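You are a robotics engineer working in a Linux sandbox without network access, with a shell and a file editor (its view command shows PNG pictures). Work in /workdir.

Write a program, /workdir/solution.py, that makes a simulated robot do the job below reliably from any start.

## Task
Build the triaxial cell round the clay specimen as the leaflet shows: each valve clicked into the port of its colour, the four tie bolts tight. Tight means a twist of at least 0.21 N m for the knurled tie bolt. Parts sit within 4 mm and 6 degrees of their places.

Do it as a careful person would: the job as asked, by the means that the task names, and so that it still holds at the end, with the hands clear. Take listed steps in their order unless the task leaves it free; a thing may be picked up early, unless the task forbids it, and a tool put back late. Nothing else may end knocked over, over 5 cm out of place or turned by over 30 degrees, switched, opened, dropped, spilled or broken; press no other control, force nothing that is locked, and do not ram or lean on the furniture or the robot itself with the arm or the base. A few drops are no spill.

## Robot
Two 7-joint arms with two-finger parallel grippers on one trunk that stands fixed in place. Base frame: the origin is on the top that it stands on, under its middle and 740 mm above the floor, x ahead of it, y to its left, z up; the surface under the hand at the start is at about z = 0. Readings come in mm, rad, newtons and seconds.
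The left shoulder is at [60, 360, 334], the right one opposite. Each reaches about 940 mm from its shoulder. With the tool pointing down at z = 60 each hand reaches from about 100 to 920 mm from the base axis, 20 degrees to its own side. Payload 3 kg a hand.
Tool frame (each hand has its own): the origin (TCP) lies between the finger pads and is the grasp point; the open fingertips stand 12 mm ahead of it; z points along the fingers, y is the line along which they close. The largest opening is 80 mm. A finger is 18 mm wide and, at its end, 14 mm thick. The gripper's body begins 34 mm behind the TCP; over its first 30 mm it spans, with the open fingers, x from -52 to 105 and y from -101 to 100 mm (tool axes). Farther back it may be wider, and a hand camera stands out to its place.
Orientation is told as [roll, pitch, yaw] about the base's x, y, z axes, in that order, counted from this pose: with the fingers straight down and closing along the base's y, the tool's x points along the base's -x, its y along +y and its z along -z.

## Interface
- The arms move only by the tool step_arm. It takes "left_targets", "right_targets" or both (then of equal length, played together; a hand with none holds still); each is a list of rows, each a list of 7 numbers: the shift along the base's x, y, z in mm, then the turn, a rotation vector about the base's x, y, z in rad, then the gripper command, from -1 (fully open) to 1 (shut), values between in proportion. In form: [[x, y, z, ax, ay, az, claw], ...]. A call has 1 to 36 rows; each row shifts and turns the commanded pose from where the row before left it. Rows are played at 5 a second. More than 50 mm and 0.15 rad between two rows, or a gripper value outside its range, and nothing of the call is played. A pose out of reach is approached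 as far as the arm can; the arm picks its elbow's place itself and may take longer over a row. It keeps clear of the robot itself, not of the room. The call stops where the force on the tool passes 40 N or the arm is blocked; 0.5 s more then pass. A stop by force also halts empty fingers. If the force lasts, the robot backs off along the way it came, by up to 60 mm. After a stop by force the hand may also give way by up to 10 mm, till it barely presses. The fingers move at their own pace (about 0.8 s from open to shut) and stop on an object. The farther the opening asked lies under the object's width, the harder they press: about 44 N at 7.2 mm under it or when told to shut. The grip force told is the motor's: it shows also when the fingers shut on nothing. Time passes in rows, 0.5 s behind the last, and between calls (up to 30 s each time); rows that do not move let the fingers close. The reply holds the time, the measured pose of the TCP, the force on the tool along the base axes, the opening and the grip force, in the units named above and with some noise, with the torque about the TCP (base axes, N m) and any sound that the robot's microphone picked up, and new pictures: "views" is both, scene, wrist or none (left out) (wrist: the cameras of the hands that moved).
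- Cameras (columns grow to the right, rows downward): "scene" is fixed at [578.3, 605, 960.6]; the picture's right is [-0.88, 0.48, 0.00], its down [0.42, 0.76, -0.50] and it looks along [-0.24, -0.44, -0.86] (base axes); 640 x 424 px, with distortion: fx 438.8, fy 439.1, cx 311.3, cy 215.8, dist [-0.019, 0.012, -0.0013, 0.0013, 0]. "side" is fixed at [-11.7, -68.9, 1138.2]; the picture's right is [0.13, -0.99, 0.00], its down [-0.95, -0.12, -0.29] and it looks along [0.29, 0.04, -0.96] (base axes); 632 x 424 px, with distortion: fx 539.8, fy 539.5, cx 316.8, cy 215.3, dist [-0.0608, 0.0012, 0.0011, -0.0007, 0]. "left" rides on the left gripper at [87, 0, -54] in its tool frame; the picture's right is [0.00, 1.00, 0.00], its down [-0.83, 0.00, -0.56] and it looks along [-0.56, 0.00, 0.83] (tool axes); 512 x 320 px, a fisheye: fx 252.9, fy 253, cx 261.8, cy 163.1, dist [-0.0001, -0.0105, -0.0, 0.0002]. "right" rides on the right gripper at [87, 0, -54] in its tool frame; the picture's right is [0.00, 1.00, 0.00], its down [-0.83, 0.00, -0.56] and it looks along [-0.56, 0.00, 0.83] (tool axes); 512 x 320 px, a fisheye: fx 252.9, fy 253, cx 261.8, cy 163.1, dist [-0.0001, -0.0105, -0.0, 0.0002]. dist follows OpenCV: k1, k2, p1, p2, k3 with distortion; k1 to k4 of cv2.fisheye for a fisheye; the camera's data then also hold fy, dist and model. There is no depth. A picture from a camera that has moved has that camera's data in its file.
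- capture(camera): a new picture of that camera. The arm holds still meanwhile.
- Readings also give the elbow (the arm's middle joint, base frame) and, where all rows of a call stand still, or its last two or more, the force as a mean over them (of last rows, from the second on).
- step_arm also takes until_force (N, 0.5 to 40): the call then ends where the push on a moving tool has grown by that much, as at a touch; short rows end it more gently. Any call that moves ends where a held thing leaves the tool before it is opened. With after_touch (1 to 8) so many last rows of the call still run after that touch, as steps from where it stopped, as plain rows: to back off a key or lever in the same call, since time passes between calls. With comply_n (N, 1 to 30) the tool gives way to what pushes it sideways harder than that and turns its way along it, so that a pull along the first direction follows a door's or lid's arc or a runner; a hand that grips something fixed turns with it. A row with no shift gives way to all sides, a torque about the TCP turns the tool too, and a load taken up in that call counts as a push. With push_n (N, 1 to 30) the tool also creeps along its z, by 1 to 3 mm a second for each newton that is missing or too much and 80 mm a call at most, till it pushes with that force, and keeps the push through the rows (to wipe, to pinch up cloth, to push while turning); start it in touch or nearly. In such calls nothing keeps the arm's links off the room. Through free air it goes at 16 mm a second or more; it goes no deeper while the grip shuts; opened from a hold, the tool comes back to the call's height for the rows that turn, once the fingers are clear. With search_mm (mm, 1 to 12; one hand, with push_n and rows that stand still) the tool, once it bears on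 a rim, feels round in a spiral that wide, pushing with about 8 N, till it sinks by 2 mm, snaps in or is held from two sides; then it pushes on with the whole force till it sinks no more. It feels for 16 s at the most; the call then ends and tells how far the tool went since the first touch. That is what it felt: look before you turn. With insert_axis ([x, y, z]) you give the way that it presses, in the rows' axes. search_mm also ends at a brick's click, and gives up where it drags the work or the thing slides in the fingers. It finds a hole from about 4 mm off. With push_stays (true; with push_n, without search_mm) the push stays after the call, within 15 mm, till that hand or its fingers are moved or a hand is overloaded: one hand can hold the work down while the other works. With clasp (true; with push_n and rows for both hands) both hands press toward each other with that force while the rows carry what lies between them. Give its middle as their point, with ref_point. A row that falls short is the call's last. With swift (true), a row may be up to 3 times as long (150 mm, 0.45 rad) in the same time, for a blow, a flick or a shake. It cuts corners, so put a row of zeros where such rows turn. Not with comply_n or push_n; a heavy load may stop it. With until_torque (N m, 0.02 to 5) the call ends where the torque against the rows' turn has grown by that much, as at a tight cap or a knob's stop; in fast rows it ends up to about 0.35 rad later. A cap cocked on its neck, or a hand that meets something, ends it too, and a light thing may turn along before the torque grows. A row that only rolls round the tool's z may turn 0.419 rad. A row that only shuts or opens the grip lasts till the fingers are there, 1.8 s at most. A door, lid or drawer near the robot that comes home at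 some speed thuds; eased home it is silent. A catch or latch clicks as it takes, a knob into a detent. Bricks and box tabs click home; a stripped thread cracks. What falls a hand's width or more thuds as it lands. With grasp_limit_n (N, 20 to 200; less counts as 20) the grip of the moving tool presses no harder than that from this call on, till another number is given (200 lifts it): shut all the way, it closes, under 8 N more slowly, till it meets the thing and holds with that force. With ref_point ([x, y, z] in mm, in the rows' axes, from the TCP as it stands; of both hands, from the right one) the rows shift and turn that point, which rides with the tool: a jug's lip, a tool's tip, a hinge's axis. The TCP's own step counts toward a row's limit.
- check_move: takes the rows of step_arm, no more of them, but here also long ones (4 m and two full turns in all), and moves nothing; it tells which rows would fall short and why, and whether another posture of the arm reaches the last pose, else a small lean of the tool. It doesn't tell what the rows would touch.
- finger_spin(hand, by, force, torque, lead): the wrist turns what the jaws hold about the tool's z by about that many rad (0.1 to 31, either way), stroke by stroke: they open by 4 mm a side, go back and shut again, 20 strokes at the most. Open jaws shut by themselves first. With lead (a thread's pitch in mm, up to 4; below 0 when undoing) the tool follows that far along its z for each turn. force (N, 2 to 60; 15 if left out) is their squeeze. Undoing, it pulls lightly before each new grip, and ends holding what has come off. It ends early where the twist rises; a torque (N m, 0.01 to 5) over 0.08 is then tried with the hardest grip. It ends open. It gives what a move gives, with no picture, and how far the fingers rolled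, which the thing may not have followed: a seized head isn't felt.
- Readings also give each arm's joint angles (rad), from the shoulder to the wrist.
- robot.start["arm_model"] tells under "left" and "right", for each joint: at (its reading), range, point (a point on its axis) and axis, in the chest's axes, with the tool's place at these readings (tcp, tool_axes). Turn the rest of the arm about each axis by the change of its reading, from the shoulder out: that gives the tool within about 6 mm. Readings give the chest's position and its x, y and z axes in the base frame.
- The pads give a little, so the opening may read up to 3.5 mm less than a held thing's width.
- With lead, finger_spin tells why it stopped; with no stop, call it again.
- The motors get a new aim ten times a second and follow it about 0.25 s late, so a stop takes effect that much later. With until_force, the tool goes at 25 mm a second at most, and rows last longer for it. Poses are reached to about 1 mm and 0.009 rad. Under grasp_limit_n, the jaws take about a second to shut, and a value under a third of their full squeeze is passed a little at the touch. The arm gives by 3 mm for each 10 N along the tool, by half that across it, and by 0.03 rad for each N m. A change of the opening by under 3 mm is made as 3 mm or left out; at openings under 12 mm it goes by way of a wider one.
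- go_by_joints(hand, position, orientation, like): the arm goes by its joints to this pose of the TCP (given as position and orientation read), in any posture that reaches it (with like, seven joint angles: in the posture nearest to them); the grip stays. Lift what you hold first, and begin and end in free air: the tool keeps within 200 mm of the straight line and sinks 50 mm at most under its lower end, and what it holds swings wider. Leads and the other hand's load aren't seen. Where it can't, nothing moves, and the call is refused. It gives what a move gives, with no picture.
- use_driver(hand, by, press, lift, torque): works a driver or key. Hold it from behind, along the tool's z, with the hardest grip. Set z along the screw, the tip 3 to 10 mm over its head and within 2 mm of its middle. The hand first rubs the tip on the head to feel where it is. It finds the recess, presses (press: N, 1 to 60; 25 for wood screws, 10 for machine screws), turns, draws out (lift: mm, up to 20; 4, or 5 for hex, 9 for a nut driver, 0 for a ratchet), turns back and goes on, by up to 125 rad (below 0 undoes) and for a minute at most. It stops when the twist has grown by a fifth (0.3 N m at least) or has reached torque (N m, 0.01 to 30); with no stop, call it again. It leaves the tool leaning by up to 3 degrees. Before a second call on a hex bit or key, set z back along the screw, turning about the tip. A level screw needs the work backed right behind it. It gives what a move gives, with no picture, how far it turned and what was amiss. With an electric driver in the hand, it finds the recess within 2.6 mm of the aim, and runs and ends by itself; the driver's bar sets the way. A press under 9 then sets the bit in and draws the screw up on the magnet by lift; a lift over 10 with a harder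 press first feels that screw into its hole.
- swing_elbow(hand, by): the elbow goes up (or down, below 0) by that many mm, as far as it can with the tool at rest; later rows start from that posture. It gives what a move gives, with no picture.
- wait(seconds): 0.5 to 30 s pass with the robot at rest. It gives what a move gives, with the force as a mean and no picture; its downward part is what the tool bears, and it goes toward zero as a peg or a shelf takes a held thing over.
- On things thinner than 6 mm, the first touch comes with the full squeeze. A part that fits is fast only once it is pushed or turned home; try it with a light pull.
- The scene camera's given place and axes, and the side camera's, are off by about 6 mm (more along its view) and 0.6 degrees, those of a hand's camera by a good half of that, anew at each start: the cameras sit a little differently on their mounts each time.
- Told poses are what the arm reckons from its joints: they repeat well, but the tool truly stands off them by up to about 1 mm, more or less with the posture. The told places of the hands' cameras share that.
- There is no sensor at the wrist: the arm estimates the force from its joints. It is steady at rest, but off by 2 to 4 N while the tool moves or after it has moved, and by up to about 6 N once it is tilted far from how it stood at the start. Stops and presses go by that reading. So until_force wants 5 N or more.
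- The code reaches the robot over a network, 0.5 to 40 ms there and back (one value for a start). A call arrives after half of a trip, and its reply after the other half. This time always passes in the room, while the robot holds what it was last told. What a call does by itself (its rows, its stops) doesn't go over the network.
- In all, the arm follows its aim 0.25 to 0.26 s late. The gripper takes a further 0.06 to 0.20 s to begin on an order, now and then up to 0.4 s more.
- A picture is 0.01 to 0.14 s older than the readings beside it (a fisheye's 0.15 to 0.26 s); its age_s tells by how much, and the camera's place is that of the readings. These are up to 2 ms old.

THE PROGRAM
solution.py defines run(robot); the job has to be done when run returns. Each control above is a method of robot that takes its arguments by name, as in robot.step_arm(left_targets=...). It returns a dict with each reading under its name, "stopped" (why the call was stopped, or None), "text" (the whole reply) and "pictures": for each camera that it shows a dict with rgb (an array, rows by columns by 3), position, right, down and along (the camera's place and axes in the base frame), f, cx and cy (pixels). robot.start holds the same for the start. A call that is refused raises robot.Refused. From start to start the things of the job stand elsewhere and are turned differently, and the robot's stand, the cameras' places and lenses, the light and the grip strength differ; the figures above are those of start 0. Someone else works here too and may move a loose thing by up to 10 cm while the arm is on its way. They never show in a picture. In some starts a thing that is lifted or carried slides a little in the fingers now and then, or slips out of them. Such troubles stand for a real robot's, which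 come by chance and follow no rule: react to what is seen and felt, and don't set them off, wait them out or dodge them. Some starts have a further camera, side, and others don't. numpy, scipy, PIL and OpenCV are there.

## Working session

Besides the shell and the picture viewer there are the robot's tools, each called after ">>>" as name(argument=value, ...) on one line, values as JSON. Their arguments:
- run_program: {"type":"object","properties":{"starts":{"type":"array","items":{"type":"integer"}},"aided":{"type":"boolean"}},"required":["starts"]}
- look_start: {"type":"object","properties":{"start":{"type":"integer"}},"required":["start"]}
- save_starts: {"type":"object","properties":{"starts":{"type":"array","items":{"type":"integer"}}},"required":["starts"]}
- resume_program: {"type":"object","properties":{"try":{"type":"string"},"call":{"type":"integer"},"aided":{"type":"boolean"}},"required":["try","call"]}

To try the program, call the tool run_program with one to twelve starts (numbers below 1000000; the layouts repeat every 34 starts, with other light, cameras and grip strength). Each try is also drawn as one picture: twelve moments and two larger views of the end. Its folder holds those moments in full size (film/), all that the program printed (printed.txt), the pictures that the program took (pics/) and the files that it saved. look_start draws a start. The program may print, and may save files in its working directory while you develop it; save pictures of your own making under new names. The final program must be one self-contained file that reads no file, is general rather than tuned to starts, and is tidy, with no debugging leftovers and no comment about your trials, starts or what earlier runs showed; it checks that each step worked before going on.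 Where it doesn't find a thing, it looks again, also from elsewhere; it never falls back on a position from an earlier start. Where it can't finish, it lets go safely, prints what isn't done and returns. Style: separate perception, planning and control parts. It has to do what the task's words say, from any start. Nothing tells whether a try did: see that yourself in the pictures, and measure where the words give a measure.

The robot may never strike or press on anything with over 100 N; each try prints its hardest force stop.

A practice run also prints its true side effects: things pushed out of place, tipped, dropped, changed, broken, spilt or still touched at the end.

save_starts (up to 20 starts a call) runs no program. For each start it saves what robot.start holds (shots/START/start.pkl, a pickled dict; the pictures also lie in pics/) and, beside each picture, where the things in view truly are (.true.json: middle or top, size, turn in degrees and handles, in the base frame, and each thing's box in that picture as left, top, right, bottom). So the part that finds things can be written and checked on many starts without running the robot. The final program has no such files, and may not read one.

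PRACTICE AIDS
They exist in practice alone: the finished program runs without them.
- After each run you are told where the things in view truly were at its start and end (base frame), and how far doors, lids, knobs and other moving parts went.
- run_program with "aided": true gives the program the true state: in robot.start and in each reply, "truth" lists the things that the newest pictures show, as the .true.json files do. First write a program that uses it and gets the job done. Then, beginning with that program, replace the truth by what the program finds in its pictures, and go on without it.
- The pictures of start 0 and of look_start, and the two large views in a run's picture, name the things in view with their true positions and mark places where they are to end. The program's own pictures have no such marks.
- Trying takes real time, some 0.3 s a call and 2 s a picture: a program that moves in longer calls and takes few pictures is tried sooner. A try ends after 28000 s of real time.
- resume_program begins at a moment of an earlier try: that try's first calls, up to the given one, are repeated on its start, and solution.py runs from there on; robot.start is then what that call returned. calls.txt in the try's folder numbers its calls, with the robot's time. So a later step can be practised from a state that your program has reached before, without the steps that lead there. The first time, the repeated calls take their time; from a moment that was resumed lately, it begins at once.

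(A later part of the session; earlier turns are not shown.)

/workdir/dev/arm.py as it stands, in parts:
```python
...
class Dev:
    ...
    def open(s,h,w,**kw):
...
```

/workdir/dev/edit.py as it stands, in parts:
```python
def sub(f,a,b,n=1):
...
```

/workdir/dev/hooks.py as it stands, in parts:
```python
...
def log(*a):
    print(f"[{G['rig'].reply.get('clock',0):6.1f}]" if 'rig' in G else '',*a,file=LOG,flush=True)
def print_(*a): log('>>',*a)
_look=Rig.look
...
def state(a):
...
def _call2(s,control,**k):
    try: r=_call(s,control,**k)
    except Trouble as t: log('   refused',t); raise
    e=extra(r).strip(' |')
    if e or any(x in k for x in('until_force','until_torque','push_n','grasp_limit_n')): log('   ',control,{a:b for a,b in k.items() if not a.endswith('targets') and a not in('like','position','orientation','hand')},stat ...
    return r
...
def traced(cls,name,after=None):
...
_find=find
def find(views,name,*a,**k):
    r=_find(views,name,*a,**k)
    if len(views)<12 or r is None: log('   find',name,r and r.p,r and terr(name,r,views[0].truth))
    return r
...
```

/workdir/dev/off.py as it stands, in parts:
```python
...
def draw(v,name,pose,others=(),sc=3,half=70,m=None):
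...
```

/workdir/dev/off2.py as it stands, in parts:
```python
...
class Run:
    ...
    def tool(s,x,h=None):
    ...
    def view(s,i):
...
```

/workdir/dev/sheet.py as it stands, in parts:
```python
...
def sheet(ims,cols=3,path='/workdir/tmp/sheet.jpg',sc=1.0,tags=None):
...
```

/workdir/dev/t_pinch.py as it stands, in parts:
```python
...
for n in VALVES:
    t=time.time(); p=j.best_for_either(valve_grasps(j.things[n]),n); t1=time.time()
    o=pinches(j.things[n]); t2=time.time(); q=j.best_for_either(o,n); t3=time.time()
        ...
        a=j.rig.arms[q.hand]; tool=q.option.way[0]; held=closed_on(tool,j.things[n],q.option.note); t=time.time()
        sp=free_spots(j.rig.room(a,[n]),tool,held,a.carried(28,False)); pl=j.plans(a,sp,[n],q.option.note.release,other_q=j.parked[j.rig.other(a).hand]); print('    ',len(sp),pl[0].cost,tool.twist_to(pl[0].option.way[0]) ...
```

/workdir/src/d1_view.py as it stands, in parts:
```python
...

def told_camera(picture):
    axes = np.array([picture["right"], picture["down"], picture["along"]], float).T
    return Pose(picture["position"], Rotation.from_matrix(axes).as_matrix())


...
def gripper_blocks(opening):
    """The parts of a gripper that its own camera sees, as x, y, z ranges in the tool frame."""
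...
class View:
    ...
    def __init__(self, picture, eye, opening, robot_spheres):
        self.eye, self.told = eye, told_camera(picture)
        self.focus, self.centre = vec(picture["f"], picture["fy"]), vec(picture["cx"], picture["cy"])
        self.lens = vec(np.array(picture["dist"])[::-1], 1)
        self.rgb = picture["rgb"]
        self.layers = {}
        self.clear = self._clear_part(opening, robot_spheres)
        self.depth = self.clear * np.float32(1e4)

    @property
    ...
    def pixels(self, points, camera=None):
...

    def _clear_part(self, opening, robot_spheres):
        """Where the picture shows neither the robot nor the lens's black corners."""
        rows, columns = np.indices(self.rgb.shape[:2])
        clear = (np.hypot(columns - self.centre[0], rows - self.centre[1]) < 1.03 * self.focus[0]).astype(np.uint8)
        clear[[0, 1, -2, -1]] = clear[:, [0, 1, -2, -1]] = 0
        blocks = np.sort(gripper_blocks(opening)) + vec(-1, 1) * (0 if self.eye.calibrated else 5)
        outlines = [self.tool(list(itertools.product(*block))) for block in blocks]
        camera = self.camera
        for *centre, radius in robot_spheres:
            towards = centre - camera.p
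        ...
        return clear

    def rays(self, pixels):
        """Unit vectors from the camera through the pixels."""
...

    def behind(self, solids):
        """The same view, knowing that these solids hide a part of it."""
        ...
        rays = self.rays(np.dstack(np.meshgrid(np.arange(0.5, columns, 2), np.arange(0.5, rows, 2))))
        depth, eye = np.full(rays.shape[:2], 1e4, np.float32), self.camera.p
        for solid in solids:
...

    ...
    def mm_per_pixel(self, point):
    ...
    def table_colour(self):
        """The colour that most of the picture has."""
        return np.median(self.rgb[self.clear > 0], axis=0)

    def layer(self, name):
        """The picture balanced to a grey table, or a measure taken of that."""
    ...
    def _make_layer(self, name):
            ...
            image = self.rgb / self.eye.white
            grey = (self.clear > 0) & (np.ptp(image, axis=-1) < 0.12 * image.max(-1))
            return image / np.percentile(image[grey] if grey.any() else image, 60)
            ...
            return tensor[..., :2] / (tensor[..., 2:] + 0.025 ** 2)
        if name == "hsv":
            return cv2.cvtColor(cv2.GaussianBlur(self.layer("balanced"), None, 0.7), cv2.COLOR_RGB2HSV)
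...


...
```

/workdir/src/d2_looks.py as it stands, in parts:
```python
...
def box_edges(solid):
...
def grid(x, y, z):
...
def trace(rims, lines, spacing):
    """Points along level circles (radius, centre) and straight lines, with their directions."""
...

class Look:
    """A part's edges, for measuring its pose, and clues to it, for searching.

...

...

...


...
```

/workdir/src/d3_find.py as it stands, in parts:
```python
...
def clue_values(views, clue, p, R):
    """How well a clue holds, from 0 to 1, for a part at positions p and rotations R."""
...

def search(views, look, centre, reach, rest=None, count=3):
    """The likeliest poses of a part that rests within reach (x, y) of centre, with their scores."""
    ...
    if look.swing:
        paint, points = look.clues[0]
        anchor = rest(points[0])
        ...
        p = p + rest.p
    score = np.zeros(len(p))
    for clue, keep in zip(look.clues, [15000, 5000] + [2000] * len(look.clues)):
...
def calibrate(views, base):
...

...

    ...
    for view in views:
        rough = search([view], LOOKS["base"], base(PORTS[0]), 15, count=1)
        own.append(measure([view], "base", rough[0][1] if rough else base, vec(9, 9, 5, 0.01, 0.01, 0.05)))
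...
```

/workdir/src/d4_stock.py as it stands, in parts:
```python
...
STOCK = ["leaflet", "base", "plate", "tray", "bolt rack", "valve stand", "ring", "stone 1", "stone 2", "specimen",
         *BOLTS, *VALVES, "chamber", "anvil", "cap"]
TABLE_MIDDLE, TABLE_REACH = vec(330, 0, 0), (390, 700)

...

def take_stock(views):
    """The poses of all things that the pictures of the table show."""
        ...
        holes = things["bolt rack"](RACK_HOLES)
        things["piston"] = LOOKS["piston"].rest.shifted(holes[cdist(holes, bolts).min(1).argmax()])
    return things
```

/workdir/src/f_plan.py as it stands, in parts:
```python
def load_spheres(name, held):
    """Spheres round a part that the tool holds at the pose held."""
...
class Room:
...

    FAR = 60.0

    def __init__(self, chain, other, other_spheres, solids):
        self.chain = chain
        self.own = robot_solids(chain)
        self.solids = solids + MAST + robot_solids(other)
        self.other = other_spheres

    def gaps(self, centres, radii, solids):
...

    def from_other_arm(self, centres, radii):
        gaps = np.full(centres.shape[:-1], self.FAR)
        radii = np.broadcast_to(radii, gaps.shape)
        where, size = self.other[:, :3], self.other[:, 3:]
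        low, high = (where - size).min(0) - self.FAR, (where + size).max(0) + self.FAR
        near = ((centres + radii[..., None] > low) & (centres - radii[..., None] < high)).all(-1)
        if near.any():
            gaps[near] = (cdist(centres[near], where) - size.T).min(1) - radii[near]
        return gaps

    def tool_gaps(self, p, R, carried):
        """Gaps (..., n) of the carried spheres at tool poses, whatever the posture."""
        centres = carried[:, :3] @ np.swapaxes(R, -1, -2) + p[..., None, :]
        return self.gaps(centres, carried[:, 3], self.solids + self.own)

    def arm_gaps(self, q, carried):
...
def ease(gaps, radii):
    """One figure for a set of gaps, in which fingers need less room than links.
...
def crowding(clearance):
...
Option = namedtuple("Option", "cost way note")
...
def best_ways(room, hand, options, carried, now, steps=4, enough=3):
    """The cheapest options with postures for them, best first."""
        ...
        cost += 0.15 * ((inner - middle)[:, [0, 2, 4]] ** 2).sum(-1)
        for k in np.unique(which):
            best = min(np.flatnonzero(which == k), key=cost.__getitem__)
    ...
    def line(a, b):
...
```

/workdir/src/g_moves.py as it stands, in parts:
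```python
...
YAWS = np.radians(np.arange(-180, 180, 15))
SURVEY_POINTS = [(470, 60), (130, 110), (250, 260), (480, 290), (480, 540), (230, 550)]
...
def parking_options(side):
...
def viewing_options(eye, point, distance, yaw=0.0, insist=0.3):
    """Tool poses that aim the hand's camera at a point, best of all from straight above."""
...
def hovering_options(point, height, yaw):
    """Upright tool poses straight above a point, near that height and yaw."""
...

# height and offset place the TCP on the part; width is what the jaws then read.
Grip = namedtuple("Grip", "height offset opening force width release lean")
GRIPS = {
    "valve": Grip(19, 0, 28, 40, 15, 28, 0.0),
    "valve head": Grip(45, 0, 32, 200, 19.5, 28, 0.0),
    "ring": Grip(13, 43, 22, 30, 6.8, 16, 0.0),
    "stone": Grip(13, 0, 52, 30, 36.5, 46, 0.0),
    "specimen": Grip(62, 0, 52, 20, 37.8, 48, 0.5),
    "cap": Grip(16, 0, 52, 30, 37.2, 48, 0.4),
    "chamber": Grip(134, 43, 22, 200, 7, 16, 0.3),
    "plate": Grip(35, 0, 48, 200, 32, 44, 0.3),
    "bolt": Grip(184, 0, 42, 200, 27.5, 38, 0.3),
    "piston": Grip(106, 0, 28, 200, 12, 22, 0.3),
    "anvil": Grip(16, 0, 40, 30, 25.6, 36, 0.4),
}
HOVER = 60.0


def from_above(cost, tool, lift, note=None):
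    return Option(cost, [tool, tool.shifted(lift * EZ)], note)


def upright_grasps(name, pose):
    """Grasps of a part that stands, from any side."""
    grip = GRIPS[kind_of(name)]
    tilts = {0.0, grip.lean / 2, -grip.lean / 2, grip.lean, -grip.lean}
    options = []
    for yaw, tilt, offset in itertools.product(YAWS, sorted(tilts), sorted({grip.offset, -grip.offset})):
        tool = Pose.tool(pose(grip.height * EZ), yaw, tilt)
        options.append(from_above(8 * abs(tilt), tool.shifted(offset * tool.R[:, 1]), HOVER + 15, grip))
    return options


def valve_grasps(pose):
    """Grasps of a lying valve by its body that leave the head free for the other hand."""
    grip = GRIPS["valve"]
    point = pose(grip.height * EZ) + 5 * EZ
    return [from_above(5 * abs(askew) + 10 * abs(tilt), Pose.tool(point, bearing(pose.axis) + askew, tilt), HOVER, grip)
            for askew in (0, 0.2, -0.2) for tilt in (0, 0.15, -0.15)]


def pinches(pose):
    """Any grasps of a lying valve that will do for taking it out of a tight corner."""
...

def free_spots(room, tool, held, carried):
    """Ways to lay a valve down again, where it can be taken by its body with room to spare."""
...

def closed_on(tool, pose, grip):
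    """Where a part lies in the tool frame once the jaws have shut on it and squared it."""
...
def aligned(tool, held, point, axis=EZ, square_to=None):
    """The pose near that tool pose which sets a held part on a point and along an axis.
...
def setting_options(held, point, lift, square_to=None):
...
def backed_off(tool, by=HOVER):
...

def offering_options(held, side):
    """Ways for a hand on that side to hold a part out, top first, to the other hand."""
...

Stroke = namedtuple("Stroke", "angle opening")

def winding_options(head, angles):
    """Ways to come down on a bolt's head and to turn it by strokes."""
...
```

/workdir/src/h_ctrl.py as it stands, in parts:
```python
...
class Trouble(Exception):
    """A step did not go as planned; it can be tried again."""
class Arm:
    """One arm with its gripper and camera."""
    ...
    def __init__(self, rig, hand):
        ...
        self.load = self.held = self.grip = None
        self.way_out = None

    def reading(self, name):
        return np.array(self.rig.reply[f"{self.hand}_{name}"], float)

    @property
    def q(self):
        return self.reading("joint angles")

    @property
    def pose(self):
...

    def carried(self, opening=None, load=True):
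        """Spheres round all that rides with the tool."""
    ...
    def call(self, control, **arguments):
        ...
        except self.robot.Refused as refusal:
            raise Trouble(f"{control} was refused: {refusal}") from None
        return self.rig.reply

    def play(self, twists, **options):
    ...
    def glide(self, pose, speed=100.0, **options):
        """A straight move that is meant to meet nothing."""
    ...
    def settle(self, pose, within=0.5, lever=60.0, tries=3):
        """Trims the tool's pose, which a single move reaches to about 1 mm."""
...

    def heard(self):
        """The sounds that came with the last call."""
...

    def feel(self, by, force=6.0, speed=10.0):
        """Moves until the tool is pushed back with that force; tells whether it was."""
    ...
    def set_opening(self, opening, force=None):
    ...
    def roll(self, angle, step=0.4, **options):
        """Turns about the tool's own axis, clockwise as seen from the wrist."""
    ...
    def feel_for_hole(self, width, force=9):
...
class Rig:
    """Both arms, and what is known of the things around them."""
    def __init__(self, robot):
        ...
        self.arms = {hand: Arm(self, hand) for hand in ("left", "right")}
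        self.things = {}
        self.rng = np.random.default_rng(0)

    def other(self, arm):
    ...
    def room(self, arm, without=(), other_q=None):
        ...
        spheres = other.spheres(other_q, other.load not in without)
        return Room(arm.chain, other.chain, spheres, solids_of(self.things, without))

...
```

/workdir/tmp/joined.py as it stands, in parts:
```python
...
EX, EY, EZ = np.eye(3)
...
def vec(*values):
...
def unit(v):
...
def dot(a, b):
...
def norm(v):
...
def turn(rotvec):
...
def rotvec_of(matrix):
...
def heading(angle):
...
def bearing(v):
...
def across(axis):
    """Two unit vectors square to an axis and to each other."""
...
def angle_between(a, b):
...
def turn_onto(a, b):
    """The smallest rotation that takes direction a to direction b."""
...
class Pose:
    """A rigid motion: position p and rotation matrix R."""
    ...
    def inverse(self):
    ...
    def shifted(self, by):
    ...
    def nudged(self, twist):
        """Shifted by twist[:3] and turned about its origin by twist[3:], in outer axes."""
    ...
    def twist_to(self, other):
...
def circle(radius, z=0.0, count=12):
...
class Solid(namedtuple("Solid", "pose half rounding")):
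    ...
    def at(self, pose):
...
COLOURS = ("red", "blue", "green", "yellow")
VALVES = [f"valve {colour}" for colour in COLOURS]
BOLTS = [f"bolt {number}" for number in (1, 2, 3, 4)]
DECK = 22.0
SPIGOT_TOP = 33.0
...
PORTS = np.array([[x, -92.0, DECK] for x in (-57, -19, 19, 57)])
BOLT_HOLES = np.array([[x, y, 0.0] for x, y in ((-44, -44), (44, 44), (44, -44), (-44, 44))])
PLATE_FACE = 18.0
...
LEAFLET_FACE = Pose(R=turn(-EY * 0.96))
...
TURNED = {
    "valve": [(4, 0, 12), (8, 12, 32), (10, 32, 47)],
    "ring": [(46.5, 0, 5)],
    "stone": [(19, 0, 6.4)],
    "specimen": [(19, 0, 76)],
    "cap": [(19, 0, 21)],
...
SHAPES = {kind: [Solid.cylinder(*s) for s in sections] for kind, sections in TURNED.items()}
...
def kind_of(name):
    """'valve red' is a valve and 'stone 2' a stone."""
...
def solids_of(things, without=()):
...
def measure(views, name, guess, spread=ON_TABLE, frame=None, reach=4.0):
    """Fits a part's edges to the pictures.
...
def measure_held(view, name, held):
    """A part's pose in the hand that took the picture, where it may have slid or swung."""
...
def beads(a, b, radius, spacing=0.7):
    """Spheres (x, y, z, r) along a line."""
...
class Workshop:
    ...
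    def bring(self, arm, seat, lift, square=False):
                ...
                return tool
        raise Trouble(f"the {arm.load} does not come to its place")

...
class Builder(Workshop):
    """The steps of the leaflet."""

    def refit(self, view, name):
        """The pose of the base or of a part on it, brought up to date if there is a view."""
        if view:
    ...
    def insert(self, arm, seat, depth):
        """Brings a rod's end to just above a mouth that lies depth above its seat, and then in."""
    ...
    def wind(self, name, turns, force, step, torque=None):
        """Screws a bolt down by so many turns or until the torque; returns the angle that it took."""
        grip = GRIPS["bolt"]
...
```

>>> resume_program(try="019_start28", call=153)

```text
start 28: the program ran to its end; ended at 261 s after 6 calls; force stops 0; side effects: none; picture: runs/020_start28/film.png
truly, at the start (base frame, mm): cell base middle [253.0, 69.0, 22.0], turned 4.0 degrees; porous stone middle [336.0, 312.0, 20.0], turned -101.0 degrees; porous stone middle [322.0, 243.0, 20.0], turned -101.0 degrees; clay specimen middle [410.0, 130.0, 38.0], turned 143.0 degrees; specimen top cap middle [446.0, 53.0, 11.0], turned -131.0 degrees; seal ring middle [354.0, 405.0, 20.0], turned -101.0 degrees; clear chamber middle [519.0, 383.0, 70.0], turned 89.0 degrees; top plate middle [448.0, -67.0, 23.0], turned -93.0 degrees; loading piston middle [363.0, -325.0, 64.0], turned -105.0 degrees; piston anvil middle [540.0, -227.0, 11.0], turned -155.0 degrees; red valve middle [152.0, -191.0, 9.0], turned -177.0 degrees; blue valve middle [205.0, -203.0, 9.0], turned -11.0 degrees; green valve middle [491.0, -168.0, 9.0], turned -29.0 degrees; yellow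 valve middle [472.0, -237.0, 9.0], turned -16.0 degrees; knurled tie bolt middle [411.0, -338.0, 102.0], turned -105.0 degrees; knurled tie bolt middle [460.0, -351.0, 102.0], turned -105.0 degrees
truly, at the end (base frame, mm): cell base middle [253.0, 69.0, 22.0], turned 4.0 degrees; porous stone middle [336.0, 312.0, 20.0], turned -101.0 degrees; porous stone middle [322.0, 243.0, 20.0], turned -101.0 degrees; clay specimen middle [410.0, 130.0, 38.0], turned 143.0 degrees; specimen top cap middle [446.0, 53.0, 11.0], turned -131.0 degrees; seal ring middle [354.0, 405.0, 20.0], turned -101.0 degrees; clear chamber middle [519.0, 383.0, 70.0], turned 89.0 degrees; top plate middle [448.0, -67.0, 23.0], turned -93.0 degrees; loading piston middle [363.0, -325.0, 64.0], turned -105.0 degrees; piston anvil middle [540.0, -227.0, 11.0], turned -155.0 degrees; red valve middle [201.0, -3.0, 36.0], turned -167.0 degrees; blue valve middle [205.0, -203.0, 9.0], turned -11.0 degrees; green valve middle [491.0, -168.0, 9.0], turned -29.0 degrees; yellow valve middle [472.0, -237.0, 9.0], turned -16.0 degrees; knurled tie bolt middle [411.0, -338.0, 102.0], turned -105.0 degrees; knurled tie bolt middle [460.0, -351.0, 102.0], turned -105.0 degrees
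```

```bash
cd /workdir; cat $(ls -d runs/* | tail -1)/log.txt | cut -c1-420
```

```text
[ 260.8] [ 0.7   0.61  0.63  2.07 -1.11  0.8  -0.97] [-0.48 -0.48 -0.51  2.24 -0.23  1.33  0.12] [ 237.2 -191.4   80.6] [[ 0.93  0.04  0.36]
 [ 0.04 -1.    0.01]
 [ 0.36  0.   -0.93]] [ 259.4 -740.   430.5] [208.1, 170.9, 555.0] [-33.1, -357.1, 647.1]
[ 260.8] 103 30 [ 179.84 -194.09  229.47   47.  ] [  92.99 -296.    333.8    60.  ] 2 62.74960612977114
[ 260.8] 24 30 [ 185.26 -193.89  215.48   52.  ] [  92.99 -296.    333.8    60.  ] 2 69.49482639280274
[ 260.8] 102 30 [ 186.71 -193.84  211.75   47.  ] [  92.99 -296.    333.8    60.  ] 2 77.70649745201507
[ 260.8] 104 30 [ 194.86 -263.58  197.83   25.  ] [  92.99 -296.    333.8    60.  ] 2 87.96747696469015
[ 260.8] 101 30 [ 193.57 -193.58  194.04   47.  ] [  92.99 -296.    333.8    60.  ] 2 93.34982311140206
[ 260.8] 105 30 [ 193.92 -239.6   197.81   25.  ] [  92.99 -296.    333.8    60.  ] 2 93.50261359741592
[ 260.8] 96.40226931913442 [ 214.97 -286.89  115.19    9.  ]
[ 260.8] 80.78279509226047 [ 194.86 -263.58  197.83   25.  ]
[ 260.8] 143.16609449175786 [ 179.9  -202.19  116.75   14.  ]
[ 260.8] 125.08041600477065 [ 173.76 -202.42  132.6    14.  ]
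[ 260.8] 124.85966814113948 [ 210.51 -275.01  158.68   23.  ]
[ 260.8] (-10, 0, 0) left hand would fall short: row 1, 2, 3, 4, 5 (row 1: the arm would meet the other arm; short by 10.0 mm and 0.0 rad; no clear posture reaches the last pose from here; it does with the tool turned by [-0.157, -0.192, -0.07] rad about the base axes)
[ 260.8] (0, -10, 0) left hand would fall short: row 1, 2, 3, 4, 5 (row 1: the arm would meet the other arm; short by 10.0 mm and 0.0 rad; no clear posture reaches the last pose from here; it does with the tool turned by [-0.244, -0.017, -0.087] rad about the base axes)
[ 260.8] (10, 0, 0) every row is in reach
[ 260.8] (0, 10, 0) every row is in reach
[ 260.8] (0, 0, -10) every row is in reach
[ 260.8] (0, 0, 10) left hand would fall short: row 1, 2, 3, 4, 5 (row 1: the arm would meet the other arm; short by 10.0 mm and 0.0 rad; no clear posture reaches the last pose from here; it does with the tool turned by [-0.157, -0.192, -0.07] rad about the base axes)
[ 260.8] ['stopped', 'text', 'left hand would fall short', 'pictures']
```

```bash
cd /workdir/dev; cat > t_v.py <<'E'
from off2 import *
r=Run('019_start28'); ims=[]
for i in range(28,34):
    v=r.view(i); n='valve red'
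    if n in v.things: p=measure([v],n,v.things[n]).pose
    else:
        h,(_,held)=list(v.loads.items())[0]; p=r.tool(r.S[i],h)*held
        if h==v.hand: p=v.tool*measure_held(v,n,held).pose
    if i==31: v.depth[:]=1e4
    if i!=30: ims.append(draw(v,n,p))
ims.append(cv2.resize(r.S[31]['pic']['rgb'][:,:,::-1],(420,262)))
sheet(ims,3)
E
python3 t_v.py
```

```text
(no output)
```

View /workdir/tmp/sheet.jpg

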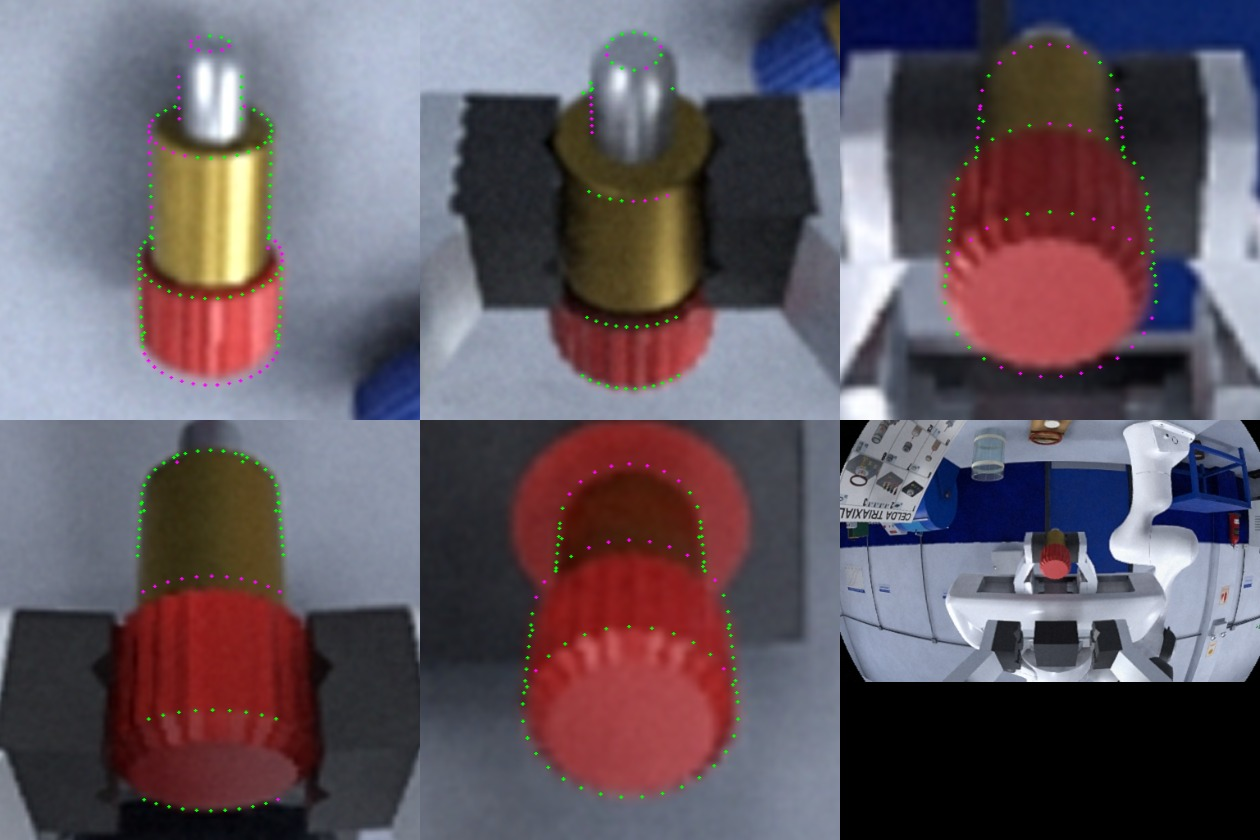

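```bash
cd /workdir && python3 - <<'E'
import sys; sys.path.insert(0,'/workdir/dev')
from edit import sub
# ---------- view: robot spheres go into the depth map
s=open('src/d1_view.py').read()
s=s.replace('''        self.clear = self._clear_part(opening, robot_spheres)
        self.depth = self.clear * np.float32(1e4)
''','''        self.depth = self._free_depth(opening, robot_spheres)
        self.clear = self.depth == FAR_OFF
''')
a=s.index('    def _clear_part'); b=s.index('    def rays')
s=s[:a]+'''    def _free_depth(self, opening, robot_spheres):
        """How far each pixel sees before it meets the robot; the lens's black corners see nothing."""
        depth, camera = np.full(self.rgb.shape[:2], FAR_OFF, np.float32), self.camera
        outlines = []
        for *centre, radius in robot_spheres:
            towards = centre - camera.p
            if angle_between(towards, camera.axis) < 1.5:
                outlines.append((norm(towards), centre + circle(1.1 * radius)[:, :2] @ np.array(across(unit(towards)))))
        for block in np.sort(gripper_blocks(opening)) + vec(-1, 1) * (0 if self.eye.calibrated else 5):
            outlines.append((0.0, self.tool(list(itertools.product(*block)))))
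        for distance, outline in sorted(outlines, key=lambda o: -o[0]):
            cv2.fillConvexPoly(depth, cv2.convexHull(self.pixels(outline).round().astype(np.int32)), float(distance))
        rows, columns = np.indices(depth.shape)
        depth[np.hypot(columns - self.centre[0], rows - self.centre[1]) > 1.03 * self.focus[0]] = 0
        depth[[0, 1, -2, -1]] = depth[:, [0, 1, -2, -1]] = 0
        return depth

'''+s[b:]
s=s.replace('self.rgb[self.clear > 0]','self.rgb[self.clear]').replace('(self.clear > 0) &','self.clear &').replace('1e4, np.float32), self.camera.p','FAR_OFF, np.float32), self.camera.p')
s=s.replace('def told_camera','FAR_OFF = 1e4\n\n\ndef told_camera')
open('src/d1_view.py','w').write(s)

# ---------- looks with rests
s=open('src/d2_looks.py').read()
a=s.index('class Look:')
s=s[:a]+'''# A way for a part to lie, turned by up to swing either way, and the clues that give it away.
# A clue is (paint, points) that have that paint, ("not " + paint, points), or
# ("edge", points, directions).  The search goes through them in their order.
Rest = namedtuple("Rest", "pose swing clues")


class Look:
    """A part's edges, for measuring its pose, and its rests, the usual one first, for searching."""

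    def __init__(self, rests, rims=(), walls=(), lines=(), least=0.55):
        self.rests, self.rims, self.walls, self.lines, self.least = rests, list(rims), walls, list(lines), least

    def edges(self, eye, spacing):
        """Edge points and directions as seen from a point in the part's frame."""
        lines = list(self.lines)
        for radius, bottom, top in self.walls:
            if norm(eye[:2]) > 1.5 * radius:
                for side in (1, -1):
                    foot = radius * heading(bearing(eye) + side * np.arccos(radius / norm(eye[:2])))
                    lines.append((foot + bottom * EZ, foot + top * EZ))
        return trace(self.rims, lines, spacing)


def edge_clue(rims=(), lines=(), spacing=8):
    return ("edge", *trace(rims, lines, spacing))


def upright(clues, height=0.0, swing=0.0):
    return Rest(Pose(height * EZ), swing, clues)


def on_its_side(kind, clues=(), slope=0.0):
    sections = TURNED[kind]
    radius, bottom, top = sections[-1]
    sides = [(vec(0, s * r, a), vec(0, s * r, b)) for r, a, b in sections for s in (1, -1)]
    edges = edge_clue(lines=sides + [(vec(0, -radius, top), vec(0, radius, top))], spacing=max(top / 12, 4))
    R = turn(EY * (np.pi / 2 - slope))
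    return Rest(Pose(radius * EZ - bottom * R[2, 2] * EZ - top / 2 * R[0, 2] * EX, R), np.pi, [*clues, edges])


def on_its_head(kind, clues=()):
    radius, bottom, top = TURNED[kind][-1]
    return Rest(Pose(top * EZ, turn(EY * np.pi)), 0.0, [*clues, edge_clue([(radius, bottom)], spacing=4)])


def painted(paint, radius, bottom, top):
    """Clues to a section of a round part that lies on its side."""
    along = np.linspace(bottom, top, 5)[[2, 1, 3]]
    return [(paint, grid(0, (0, -0.6 * radius, 0.6 * radius), along)),
            ("not " + paint, np.vstack([grid(0, (-radius - 7, radius + 7), along[1:]), grid(0, (-6, 6), top + 7)]))]


def valve_look(colour):
    head, beside = painted(colour, *TURNED["valve"][-1])
    body = ("yellow", grid(0, (-4, 4), (16, 22, 28)))
    lying = on_its_side("valve", [head, body, (beside[0], np.vstack([beside[1], grid(0, 0, (2, 6))]))], np.radians(5))
    upended = on_its_head("valve", [(colour, circle(8.5, 36, 8)), ("yellow", circle(6, 13, 6)), (beside[0], circle(22, 40, 8))])
    return Look([lying, upended], [(8, 47), (9.8, 45), (9.8, 32), (8, 11.8), (2.5, 0)], [(4, 3, 12), (8, 12, 32), (9.8, 32, 45)])


def block_look(kind, holes, patches):
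    edges = box_edges(SHAPES[kind][0])
    return Look([upright([("wood", patches), edge_clue(lines=edges[4:], spacing=15)], swing=np.pi / 2)], holes, lines=edges)


def leaflet_look():
    sides = [LEAFLET_FACE([a, b]) for a, b in outline((0, 297), (-210, 210), 0)]
    margin = LEAFLET_FACE(np.vstack([grid(8, (0, -100, 100), 0), grid((12, 90), (-203, 203), 0)]))
    beside = np.vstack([grid(-14, (0, -100, 100, -200, 200), 0), LEAFLET_FACE(grid((12, 60), (-230, 230), 0))])
    clues = [("paper", margin), ("not paper", beside), edge_clue(lines=sides[3:], spacing=25),
             edge_clue(lines=sides[::2], spacing=20)]
    return Look([upright(clues, swing=0.6)], lines=sides, least=0.45)


def base_look():
    deck = box_edges(SHAPES["base"][0])
    discs = [(13.7, p + 0.6 * EZ) for p in PORTS]
    holes = [(4.1, p + DECK * EZ) for p in BOLT_HOLES]
    clues = [(colour, p + circle(10, 0, 6)) for colour, p in zip(COLOURS, PORTS)]
    clues += [edge_clue(discs + holes), edge_clue(lines=deck[4:], spacing=15)]
    return Look([upright(clues, swing=np.pi)], discs + holes + [(4.2, p + 0.5 * EZ) for p in PORTS], lines=deck)


def plate_look():
    face = box_edges(SHAPES["plate"][0])
    holes = [(4.7, p + PLATE_FACE * EZ) for p in BOLT_HOLES]
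    clues = [("blue", circle(38, PLATE_FACE, 8)), ("not blue", circle(8, 40, 4)),
             edge_clue(lines=face[4:], spacing=12), edge_clue(holes + [(16, 46)])]
    return Look([upright(clues, swing=np.pi)], holes + [(16, 46), (8, 46), (16, PLATE_FACE)], [(16, PLATE_FACE, 46)], face)


def make_looks():
    ring = [("red", circle(43, 3, 16)), ("not red", circle(31, 3, 8)), edge_clue([(46.5, 3), (39.5, 3)])]
    stone = [("cream", circle(12, 6, 6)), ("not cream", circle(28, 6, 8)), edge_clue([(19, 6.4)], spacing=5)]
    specimen = [("brown", circle(12, 70, 6)), ("brown", circle(12, 8, 6)), edge_clue([(19, 76)], spacing=5)]
    cap = [edge_clue([(19, 21)], spacing=6), edge_clue([(8, 21)], spacing=4), ("grey", circle(13, 21, 6))]
    chamber = [edge_clue([(46, z)], spacing=12) for z in (112.5, 27.5, 139)]
    bolt = [("yellow", circle(8, 185, 6)), edge_clue([(14, 191)], spacing=4)]
    anvil = [("dark", circle(7, 16, 6)), ("not dark", circle(28, 11, 8))]
    return {
        "base": base_look(),
        "plate": plate_look(),
        "leaflet": leaflet_look(),
        "tray": block_look("tray", [], grid((0, -10, 115, -115), (40, -40), 8)),
        "valve stand": block_look("valve stand", [(4.8, p) for p in grid((-57, -19, 19, 57), 0, 22)],
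                                  grid((0, -78, 78), (13, -13), 22)),
        "bolt rack": block_look("bolt rack", [], grid((0, -115, 115, 60, -60), (20, -20), 50)),
        **{f"valve {colour}": valve_look(colour) for colour in COLOURS},
        "ring": Look([upright(ring, 17), upright(ring)], [(46.5, 5), (39.5, 5), (46.5, 0)]),
        "stone": Look([upright(stone, 17), upright(stone)], [(19, 6.4), (19, 0)]),
        "specimen": Look([upright(specimen), on_its_side("specimen", painted("brown", 19, 0, 76))],
                         [(19, 76), (19, 0)], [(19, 0, 76)]),
        "cap": Look([upright(cap), on_its_head("cap", cap[2:]), on_its_side("cap")],
                    [(19, 21), (8, 21), (19, 0)], [(19, 0, 21)]),
        "chamber": Look([upright(chamber)], [(46, z) for z in (0, 24, 31, 109, 116, 140)], [(46, 0, 140)], least=0.4),
        "bolt": Look([upright(bolt, 6), on_its_side("bolt", painted("yellow", 13, 171, 191), 0.06)],
                     [(14, 191), (14, 175)], [(14, 175, 191), (4, 0, 167)]),
        "piston": Look([upright([edge_clue([(5.5, 114.5)], spacing=2)], 6), on_its_side("piston")],
                       [(4.5, 115), (6, 113.5)], [(6, 3, 113)]),
        "anvil": Look([upright(anvil + [edge_clue([(12.5, 20)], spacing=4)]), on_its_head("anvil", anvil),
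                       on_its_side("anvil", painted("dark", 13, 0, 22))],
                      [(13, 0), (13, 19.5), (10.5, 22)], [(13, 0, 19.5)]),
    }


LOOKS = make_looks()


def look_of(name):
    return LOOKS.get(name) or LOOKS.get(kind_of(name))


'''
open('src/d2_looks.py','w').write(s)

s=open('src/d3_find.py').read()
a=s.index('def search('); b=s.index('    score = np.zeros(len(p))')
s=s[:a]+'''def search(views, rest, centre, reach, count=3):
    """The likeliest poses of a part that rests so within reach (x, y) of centre, with their scores."""
    step = np.clip(1.7 * min(v.mm_per_pixel(centre) for v in views), 1.0, 3.0)
    p = grid(*(np.arange(c - r, c + r, step) for c, r in zip(centre, np.broadcast_to(reach, 2))), 0)
    R = np.broadcast_to(rest.pose.R, (len(p), 3, 3))
    if rest.swing:
        paint, points = rest.clues[0][:2]
        anchor = rest.pose(points[0] if paint != "edge" else points[len(points) // 4])
        paint = "edgy" if paint == "edge" else paint
        spots = p[clue_values(views, (paint, anchor[None] * EZ), p, np.broadcast_to(np.eye(3), R.shape)) > 0.4]
        spots = spots[::len(spots) // 12000 + 1]
        size = max(norm(rest.pose(clue[1]) - anchor).max() for clue in rest.clues)
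        yaws = turn(np.outer(np.arange(-rest.swing, rest.swing, np.clip(1.5 * step / size, 0.04, 0.15)), EZ))
        p = (spots[:, None] + yaws @ (rest.pose.p - anchor * vec(1, 1, 0))).reshape(-1, 3)
        R = np.tile(yaws @ rest.pose.R, (len(spots), 1, 1))
    else:
        p = p + rest.pose.p
'''+s[b:]
s=s.replace('look.clues','rest.clues').replace('search([view], LOOKS["base"], base(PORTS[0])','search([view], LOOKS["base"].rests[0], base(PORTS[0])')
open('src/d3_find.py','w').write(s)
sub('src/d1_view.py','''        if name == "hsv":''','''        if name == "edgy":
            return norm(self.layer("grain"))
        if name == "hsv":''')
s=open('src/d4_stock.py').read()
a=s.index('def find('); b=s.index('def take_stock')
s=s[:a]+'''def find(views, name, things, centre, reach, anyhow=False):
    """Searches the pictures for a part within reach of centre; returns its pose or None.

    With anyhow, the part may have fallen over, and may lie on top of a flat thing.
    """
    look = look_of(name)
    twins = [pose.p for other, pose in things.items() if other != name and look_of(other) is look]
    trials = [(rest, centre, reach) for rest in (look.rests if anyhow else look.rests[:1])]
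    for flat in FLAT_THINGS if anyhow else ():
        if flat in things and flat != name and norm((things[flat].p - centre)[:2]) < np.max(reach) + 120:
            top = SHAPES[flat][0].at(things[flat])
            extent = np.abs(top.pose.R) @ top.half
            trials += [(rest._replace(pose=rest.pose.shifted((top.pose.p + extent) * EZ)), top.pose.p, extent[:2])
                       for rest in look.rests]
    best, most = None, look.least
    for rest, middle, extent in trials:
        for score, pose in search(views, rest, middle, extent, count=4):
            if score + 1 > 2 * most and all(norm(pose.p - p) > 15 for p in twins):
                fit = measure(views, name, pose)
                if score + fit.quality > 2 * most:
                    best, most = fit.pose, (score + fit.quality) / 2
    return best


'''+s[b:]
s=s.replace('LOOKS["piston"].rest.shifted','LOOKS["piston"].rests[0].pose.shifted').replace('TABLE_MIDDLE, TABLE_REACH =','FLAT_THINGS = ["base", "plate", "tray", "valve stand", "bolt rack"]\nTABLE_MIDDLE, TABLE_REACH =')
open('src/d4_stock.py','w').write(s)

# ---------- planning: the robot's own margin between its arms, shunned postures
s=open('src/f_plan.py').read()
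s=s.replace('''    FAR = 60.0

    def __init__(self, chain, other, other_spheres, solids):
        self.chain = chain
''','''    FAR = 60.0
    LINKS_APART = 72.0

    def __init__(self, chain, other, other_spheres, solids, shunned):
        self.chain, self.shunned = chain, shunned
''').replace('''        self.other = other_spheres
''','''        self.other = np.vstack([other_spheres, beads(other.shoulder * [1, 1, 0.2], other.shoulder, 56, 1.2)])
''')
a=s.index('    def from_other_arm'); b=s.index('    def tool_gaps')
s=s[:a]+'''    def from_other_arm(self, centres, radii):
        """The robot keeps the links of its arms well apart, but lets the hands meet."""
        gaps = np.full(centres.shape[:-1], self.FAR)
        radii = np.broadcast_to(radii, gaps.shape)
        where, size = self.other[:, :3], self.other[:, 3]
        for links in (False, True):
            grown = size + self.LINKS_APART * (size > 40) * links
            low, high = (where - grown[:, None]).min(0) - self.FAR, (where + grown[:, None]).max(0) + self.FAR
            near = ((centres + radii[..., None] > low) & (centres - radii[..., None] < high)).all(-1)
            near &= (radii > 40) == links
            if near.any():
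                gaps[near] = (cdist(centres[near], where) - grown).min(1) - radii[near]
        return gaps

'''+s[b:]
s=s.replace('''        for k in np.unique(which):''','''        for posture in room.shunned:
            cost += 8 * (np.minimum(norm(entry - posture), norm(inner - posture)) < 0.7)
        for k in np.unique(which):''')
open('src/f_plan.py','w').write(s)

s=open('src/h_ctrl.py').read()
s=s.replace('solids_of(self.things, without))','solids_of(self.things, without), arm.shunned)')
s=s.replace('''        self.way_out = None
''','''        self.way_out = None
        self.shunned = []
''')
s=s.replace('''            raise Trouble(f"{control} was refused: {refusal}") from None
''','''            raise Trouble(f"{control} was refused: {refusal}") from None
        self.rig.sounds += [line for line in self.rig.reply["text"].splitlines() if line.startswith("heard")]
''')
a=s.index('    def heard'); b=s.index('    def feel(self')
s=s[:a]+s[b:]
s=s.replace('        self.things = {}\n','        self.things = {}\n        self.sounds = []\n')
s=s.replace('''    def carried(self''','''    @property
    def holds(self):
        return self.load is not None and self.opening > 0.45 * self.grip.width

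    def carried(self''')
open('src/h_ctrl.py','w').write(s)

s=open('src/g_moves.py').read()
a=s.index('# height and offset place'); b=s.index('def pinches')
s=s[:a]+'''# height and offset place the TCP on the part; width is what the jaws then read.
Grip = namedtuple("Grip", "height offset opening force width release lean")
GRIPS = {
    "valve": Grip(45, 0, 32, 200, 19, 28, 0.0),
    "ring": Grip(13, 43, 22, 30, 6.8, 16, 0.0),
    "stone": Grip(13, 0, 52, 30, 36.5, 46, 0.0),
    "specimen": Grip(62, 0, 52, 20, 37.8, 48, 0.5),
    "cap": Grip(16, 0, 52, 30, 37.2, 48, 0.4),
    "chamber": Grip(134, 43, 22, 200, 7, 16, 0.3),
    "plate": Grip(35, 0, 48, 200, 32, 44, 0.3),
    "bolt": Grip(184, 0, 42, 200, 27.5, 38, 0.3),
    "piston": Grip(106, 0, 28, 200, 12, 22, 0.3),
    "anvil": Grip(16, 0, 40, 30, 25.6, 36, 0.4),
}
# A part that lies or stands on its head is held low, so that the other hand can take its top.
LOW_GRIPS = {
    "valve": Grip(19, 0, 28, 200, 15, 28, 0.0),
    "specimen": Grip(32, 0, 52, 20, 37.8, 48, 0.0),
    "cap": Grip(3, 0, 52, 30, 37.2, 48, 0.0),
    "bolt": Grip(125, 0, 22, 200, 7.5, 20, 0.0),
    "piston": Grip(58, 0, 26, 200, 11.5, 24, 0.0),
    "anvil": Grip(3, 0, 40, 30, 25.6, 36, 0.0),
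}
HOVER = 60.0


def from_above(cost, tool, lift=HOVER, note=None):
    return Option(cost, [tool, tool.shifted(lift * EZ)], note)


def grasps(name, pose):
    """The ways to grasp a part, whether it stands, lies or stands on its head."""
    kind, upness = kind_of(name), pose.axis[2]
    if upness > 0.8:
        return upright_grasps(pose, GRIPS[kind])
    if kind not in LOW_GRIPS:
        return []
    grip = LOW_GRIPS[kind]
    if upness < -0.8:
        return upright_grasps(pose, grip._replace(height=grip.height - 4))
    point = pose(grip.height * EZ) + 5 * EZ
    point[2] = max(point[2], 13.5)
    return [from_above(5 * abs(askew) + 10 * abs(tilt), Pose.tool(point, bearing(pose.axis) + askew, tilt), note=grip)
            for askew in (0, 0.2, -0.2) for tilt in (0, 0.15, -0.15)]


def upright_grasps(pose, grip):
    tilts = sorted({share * grip.lean for share in (-1, -0.5, 0, 0.5, 1)})
    lean = turn_onto(EZ, pose.axis * np.sign(pose.axis[2]))
    options = []
    for yaw, tilt, offset in itertools.product(YAWS, tilts, sorted({grip.offset, -grip.offset})):
        R = lean @ Pose.tool(pose.p, yaw, tilt).R
        options.append(from_above(8 * abs(tilt), Pose(pose(grip.height * EZ) + offset * R[:, 1], R), HOVER + 15, grip))
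    return options


'''+s[b:]
a=s.index('def free_spots'); b=s.index('def closed_on')
s=s[:a]+'''def lowest_point(solids):
    return min(s.pose.p[2] - np.abs(s.pose.R[2]) @ s.half - s.rounding * norm(s.pose.R[2, :2]) for s in solids)


def free_spots(room, tool, name, held, carried):
    """Ways to put a held part down on an open stretch of table, where it is easy to grasp again."""
    if tool.axis[2] > -0.9:
        tool = Pose(tool.p, turn_onto(tool.axis, -EZ) @ tool.R)
    tool = tool.shifted(-min(lowest_point(solids_of({name: tool * held})) - 0.5, tool.p[2] - 13.5) * EZ)
    shifts = np.vstack([circle(distance, 0, 16) for distance in (25, 50, 80, 120, 170, 240)])
    twists = np.array([vec(shift, 0, 0, yaw) for shift in shifts for yaw in (0, 0.8, -0.8, 1.6, -1.6, 3.0)])
    tools = [tool.nudged(twist) for twist in twists]
    lying = abs((tool * held).axis[2]) < 0.8 and kind_of(name) in LOW_GRIPS
    retake = tool.inverse() * grasps(name, tool * held)[0].way[0] if lying else Pose()
    p, R = map(np.array, zip(*((t(retake.p), t.R @ retake.R) for t in tools)))
    load = load_spheres(name, held)
    clear = np.array([room.tool_gaps(t.p, t.R, load).min() for t in tools])
    cost = crowding(ease(room.tool_gaps(p, R, carried) - 6, carried[:, 3])) + np.maximum(35 - clear, 0) / 3
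    cost += norm(twists[:, :3]) / 60 + np.abs(twists[:, 5]) / 2
    return [from_above(c, t) for c, gap, t in zip(cost, clear, tools)
            if np.isfinite(c) and gap > 8 and 90 < t.p[0] < 500 and abs(t.p[1]) < 420]


'''+s[b:]
a=s.index('def offering_options'); b=s.index('Stroke = ')
s=s[:a]+'''def offering_options(held, height, side):
    """Ways for a hand on that side to hold a part out, top first, to the other hand."""
    options = []
    best_slope = np.clip(0.8 - 0.5 * np.arctan2(held.axis[2], -held.axis[0]), 0, 0.9)
    for x, y, z, yaw, slope in itertools.product((330, 250, 410), (0, -80, 80), (300, 380, 460), (0, 0.5, -0.5), (0, -0.3)):
        tool = Pose.tool([x, y, z], yaw - side * np.pi / 2, -best_slope - slope)
        axis = tool.R @ -EX
        tool = aligned(tool, held, tool.p - height * axis, axis)
        cost = abs(x - 330) / 150 + abs(y) / 150 + (z - 300) / 60 + abs(yaw) + abs(slope)
        options.append(Option(cost, [tool, backed_off(tool)], None))
    return options


def taking_options(giver, part, grip):
    """Grasps, from its top, of a part that another tool holds low."""
    closing = unit(giver.R[:, 1] - part.axis * dot(giver.R[:, 1], part.axis))
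    options = []
    for y in (closing, -closing):
        tool = Pose(part(grip.height * EZ), np.array([np.cross(y, -part.axis), y, -part.axis]).T)
        options.append(Option(3 - 3 * dot(tool.R[:, 0], giver.axis), [tool, backed_off(tool)], grip))
    return options


'''+s[b:]
open('src/g_moves.py','w').write(s)
E
cat > src/j_job.py <<'E'
# ============================================================================
# The job
# ============================================================================

WayOut = namedtuple("WayOut", "point direction")


class Workshop:
    """The robot's moves, looks and grasps, of which the steps of the job are made."""

    def __init__(self, robot):
        self.rig = Rig(robot)
        self.things, self.arms = self.rig.things, list(self.rig.arms.values())
        self.parked = {}
        self.fitted = []
        self.lost = {}

    # ---- getting about ----

    def plans(self, arm, options, without=(), opening=None, load=True, other_q=None):
        """The options that the arm can follow, best first."""
        room = self.rig.room(arm, without, other_q)
        steps = 1 if all(o.way[0] is o.way[-1] for o in options) else 4
        return best_ways(room, arm.hand, options, arm.carried(opening, load), arm.q, steps)

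    def best_for_either(self, options, name):
        """The best plan of either arm for grasping a part, with the other arm parked; or None."""
        plans = []
        for arm, opening in itertools.product(self.arms, sorted({option.note.opening for option in options})):
            group = [option for option in options if option.note.opening == opening]
            plans += self.plans(arm, group, [name], opening, other_q=self.parked[self.rig.other(arm).hand])[:1]
        return min(plans, key=lambda plan: plan.cost, default=None)

    def travel(self, arm, posture):
        """A posture that the arm fails to come to is shunned from then on."""
        try:
            self.rig.travel(arm, posture)
        except Trouble:
            if arm.holds or not arm.load:
                arm.shunned.append(posture)
            raise

    def go(self, arm, options, **how):
        """Takes the arm to the entry of the best option, and returns that option."""
        plans = self.plans(arm, options, **how)
        if not plans:
            raise Trouble(f"the {arm.hand} hand has no room")
        self.travel(arm, plans[0].entry)
        return plans[0].option

    def enter(self, plan):
        """Clears the other arm away, and brings the plan's arm to its entry."""
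        arm = self.rig.arms[plan.hand]
        self.park(self.rig.other(arm))
        arm.set_opening(plan.option.note.opening)
        self.travel(arm, plan.entry)
        return arm

    def park(self, arm):
        if arm.hand not in self.parked:
            self.go(arm, parking_options(arm.chain.side))
            self.parked[arm.hand] = arm.q
        self.rig.travel(arm, self.parked[arm.hand])

    def approach(self, arm, tool, direction=EZ, short=0.0, guarded=0.0):
        """Lines up with a pose and goes straight in, to that much short of it; the guarded end goes by feel."""
        start = tool.shifted(direction * dot(arm.pose.p - tool.p, direction))
        if norm(arm.pose.twist_to(start) * vec(1, 1, 1, 100, 100, 100)) > 2:
            arm.glide(start, 60)
        arm.way_out = WayOut(start.p, direction)
        if dot(arm.pose.p - tool.p, direction) > short + guarded + 3:
            arm.glide(tool.shifted((short + guarded) * direction), 70)
        if guarded:
            arm.settle(tool.shifted((short + guarded) * direction))
            arm.glide(tool.shifted(short * direction), 25, until_force=9)
        arm.settle(tool.shifted(short * direction))

    def lower(self, arm, tool, force=6.0, beyond=0.0, speed=8.0):
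        """Lowers the load gently to a tool pose, or a little beyond; returns by how much it stayed short."""
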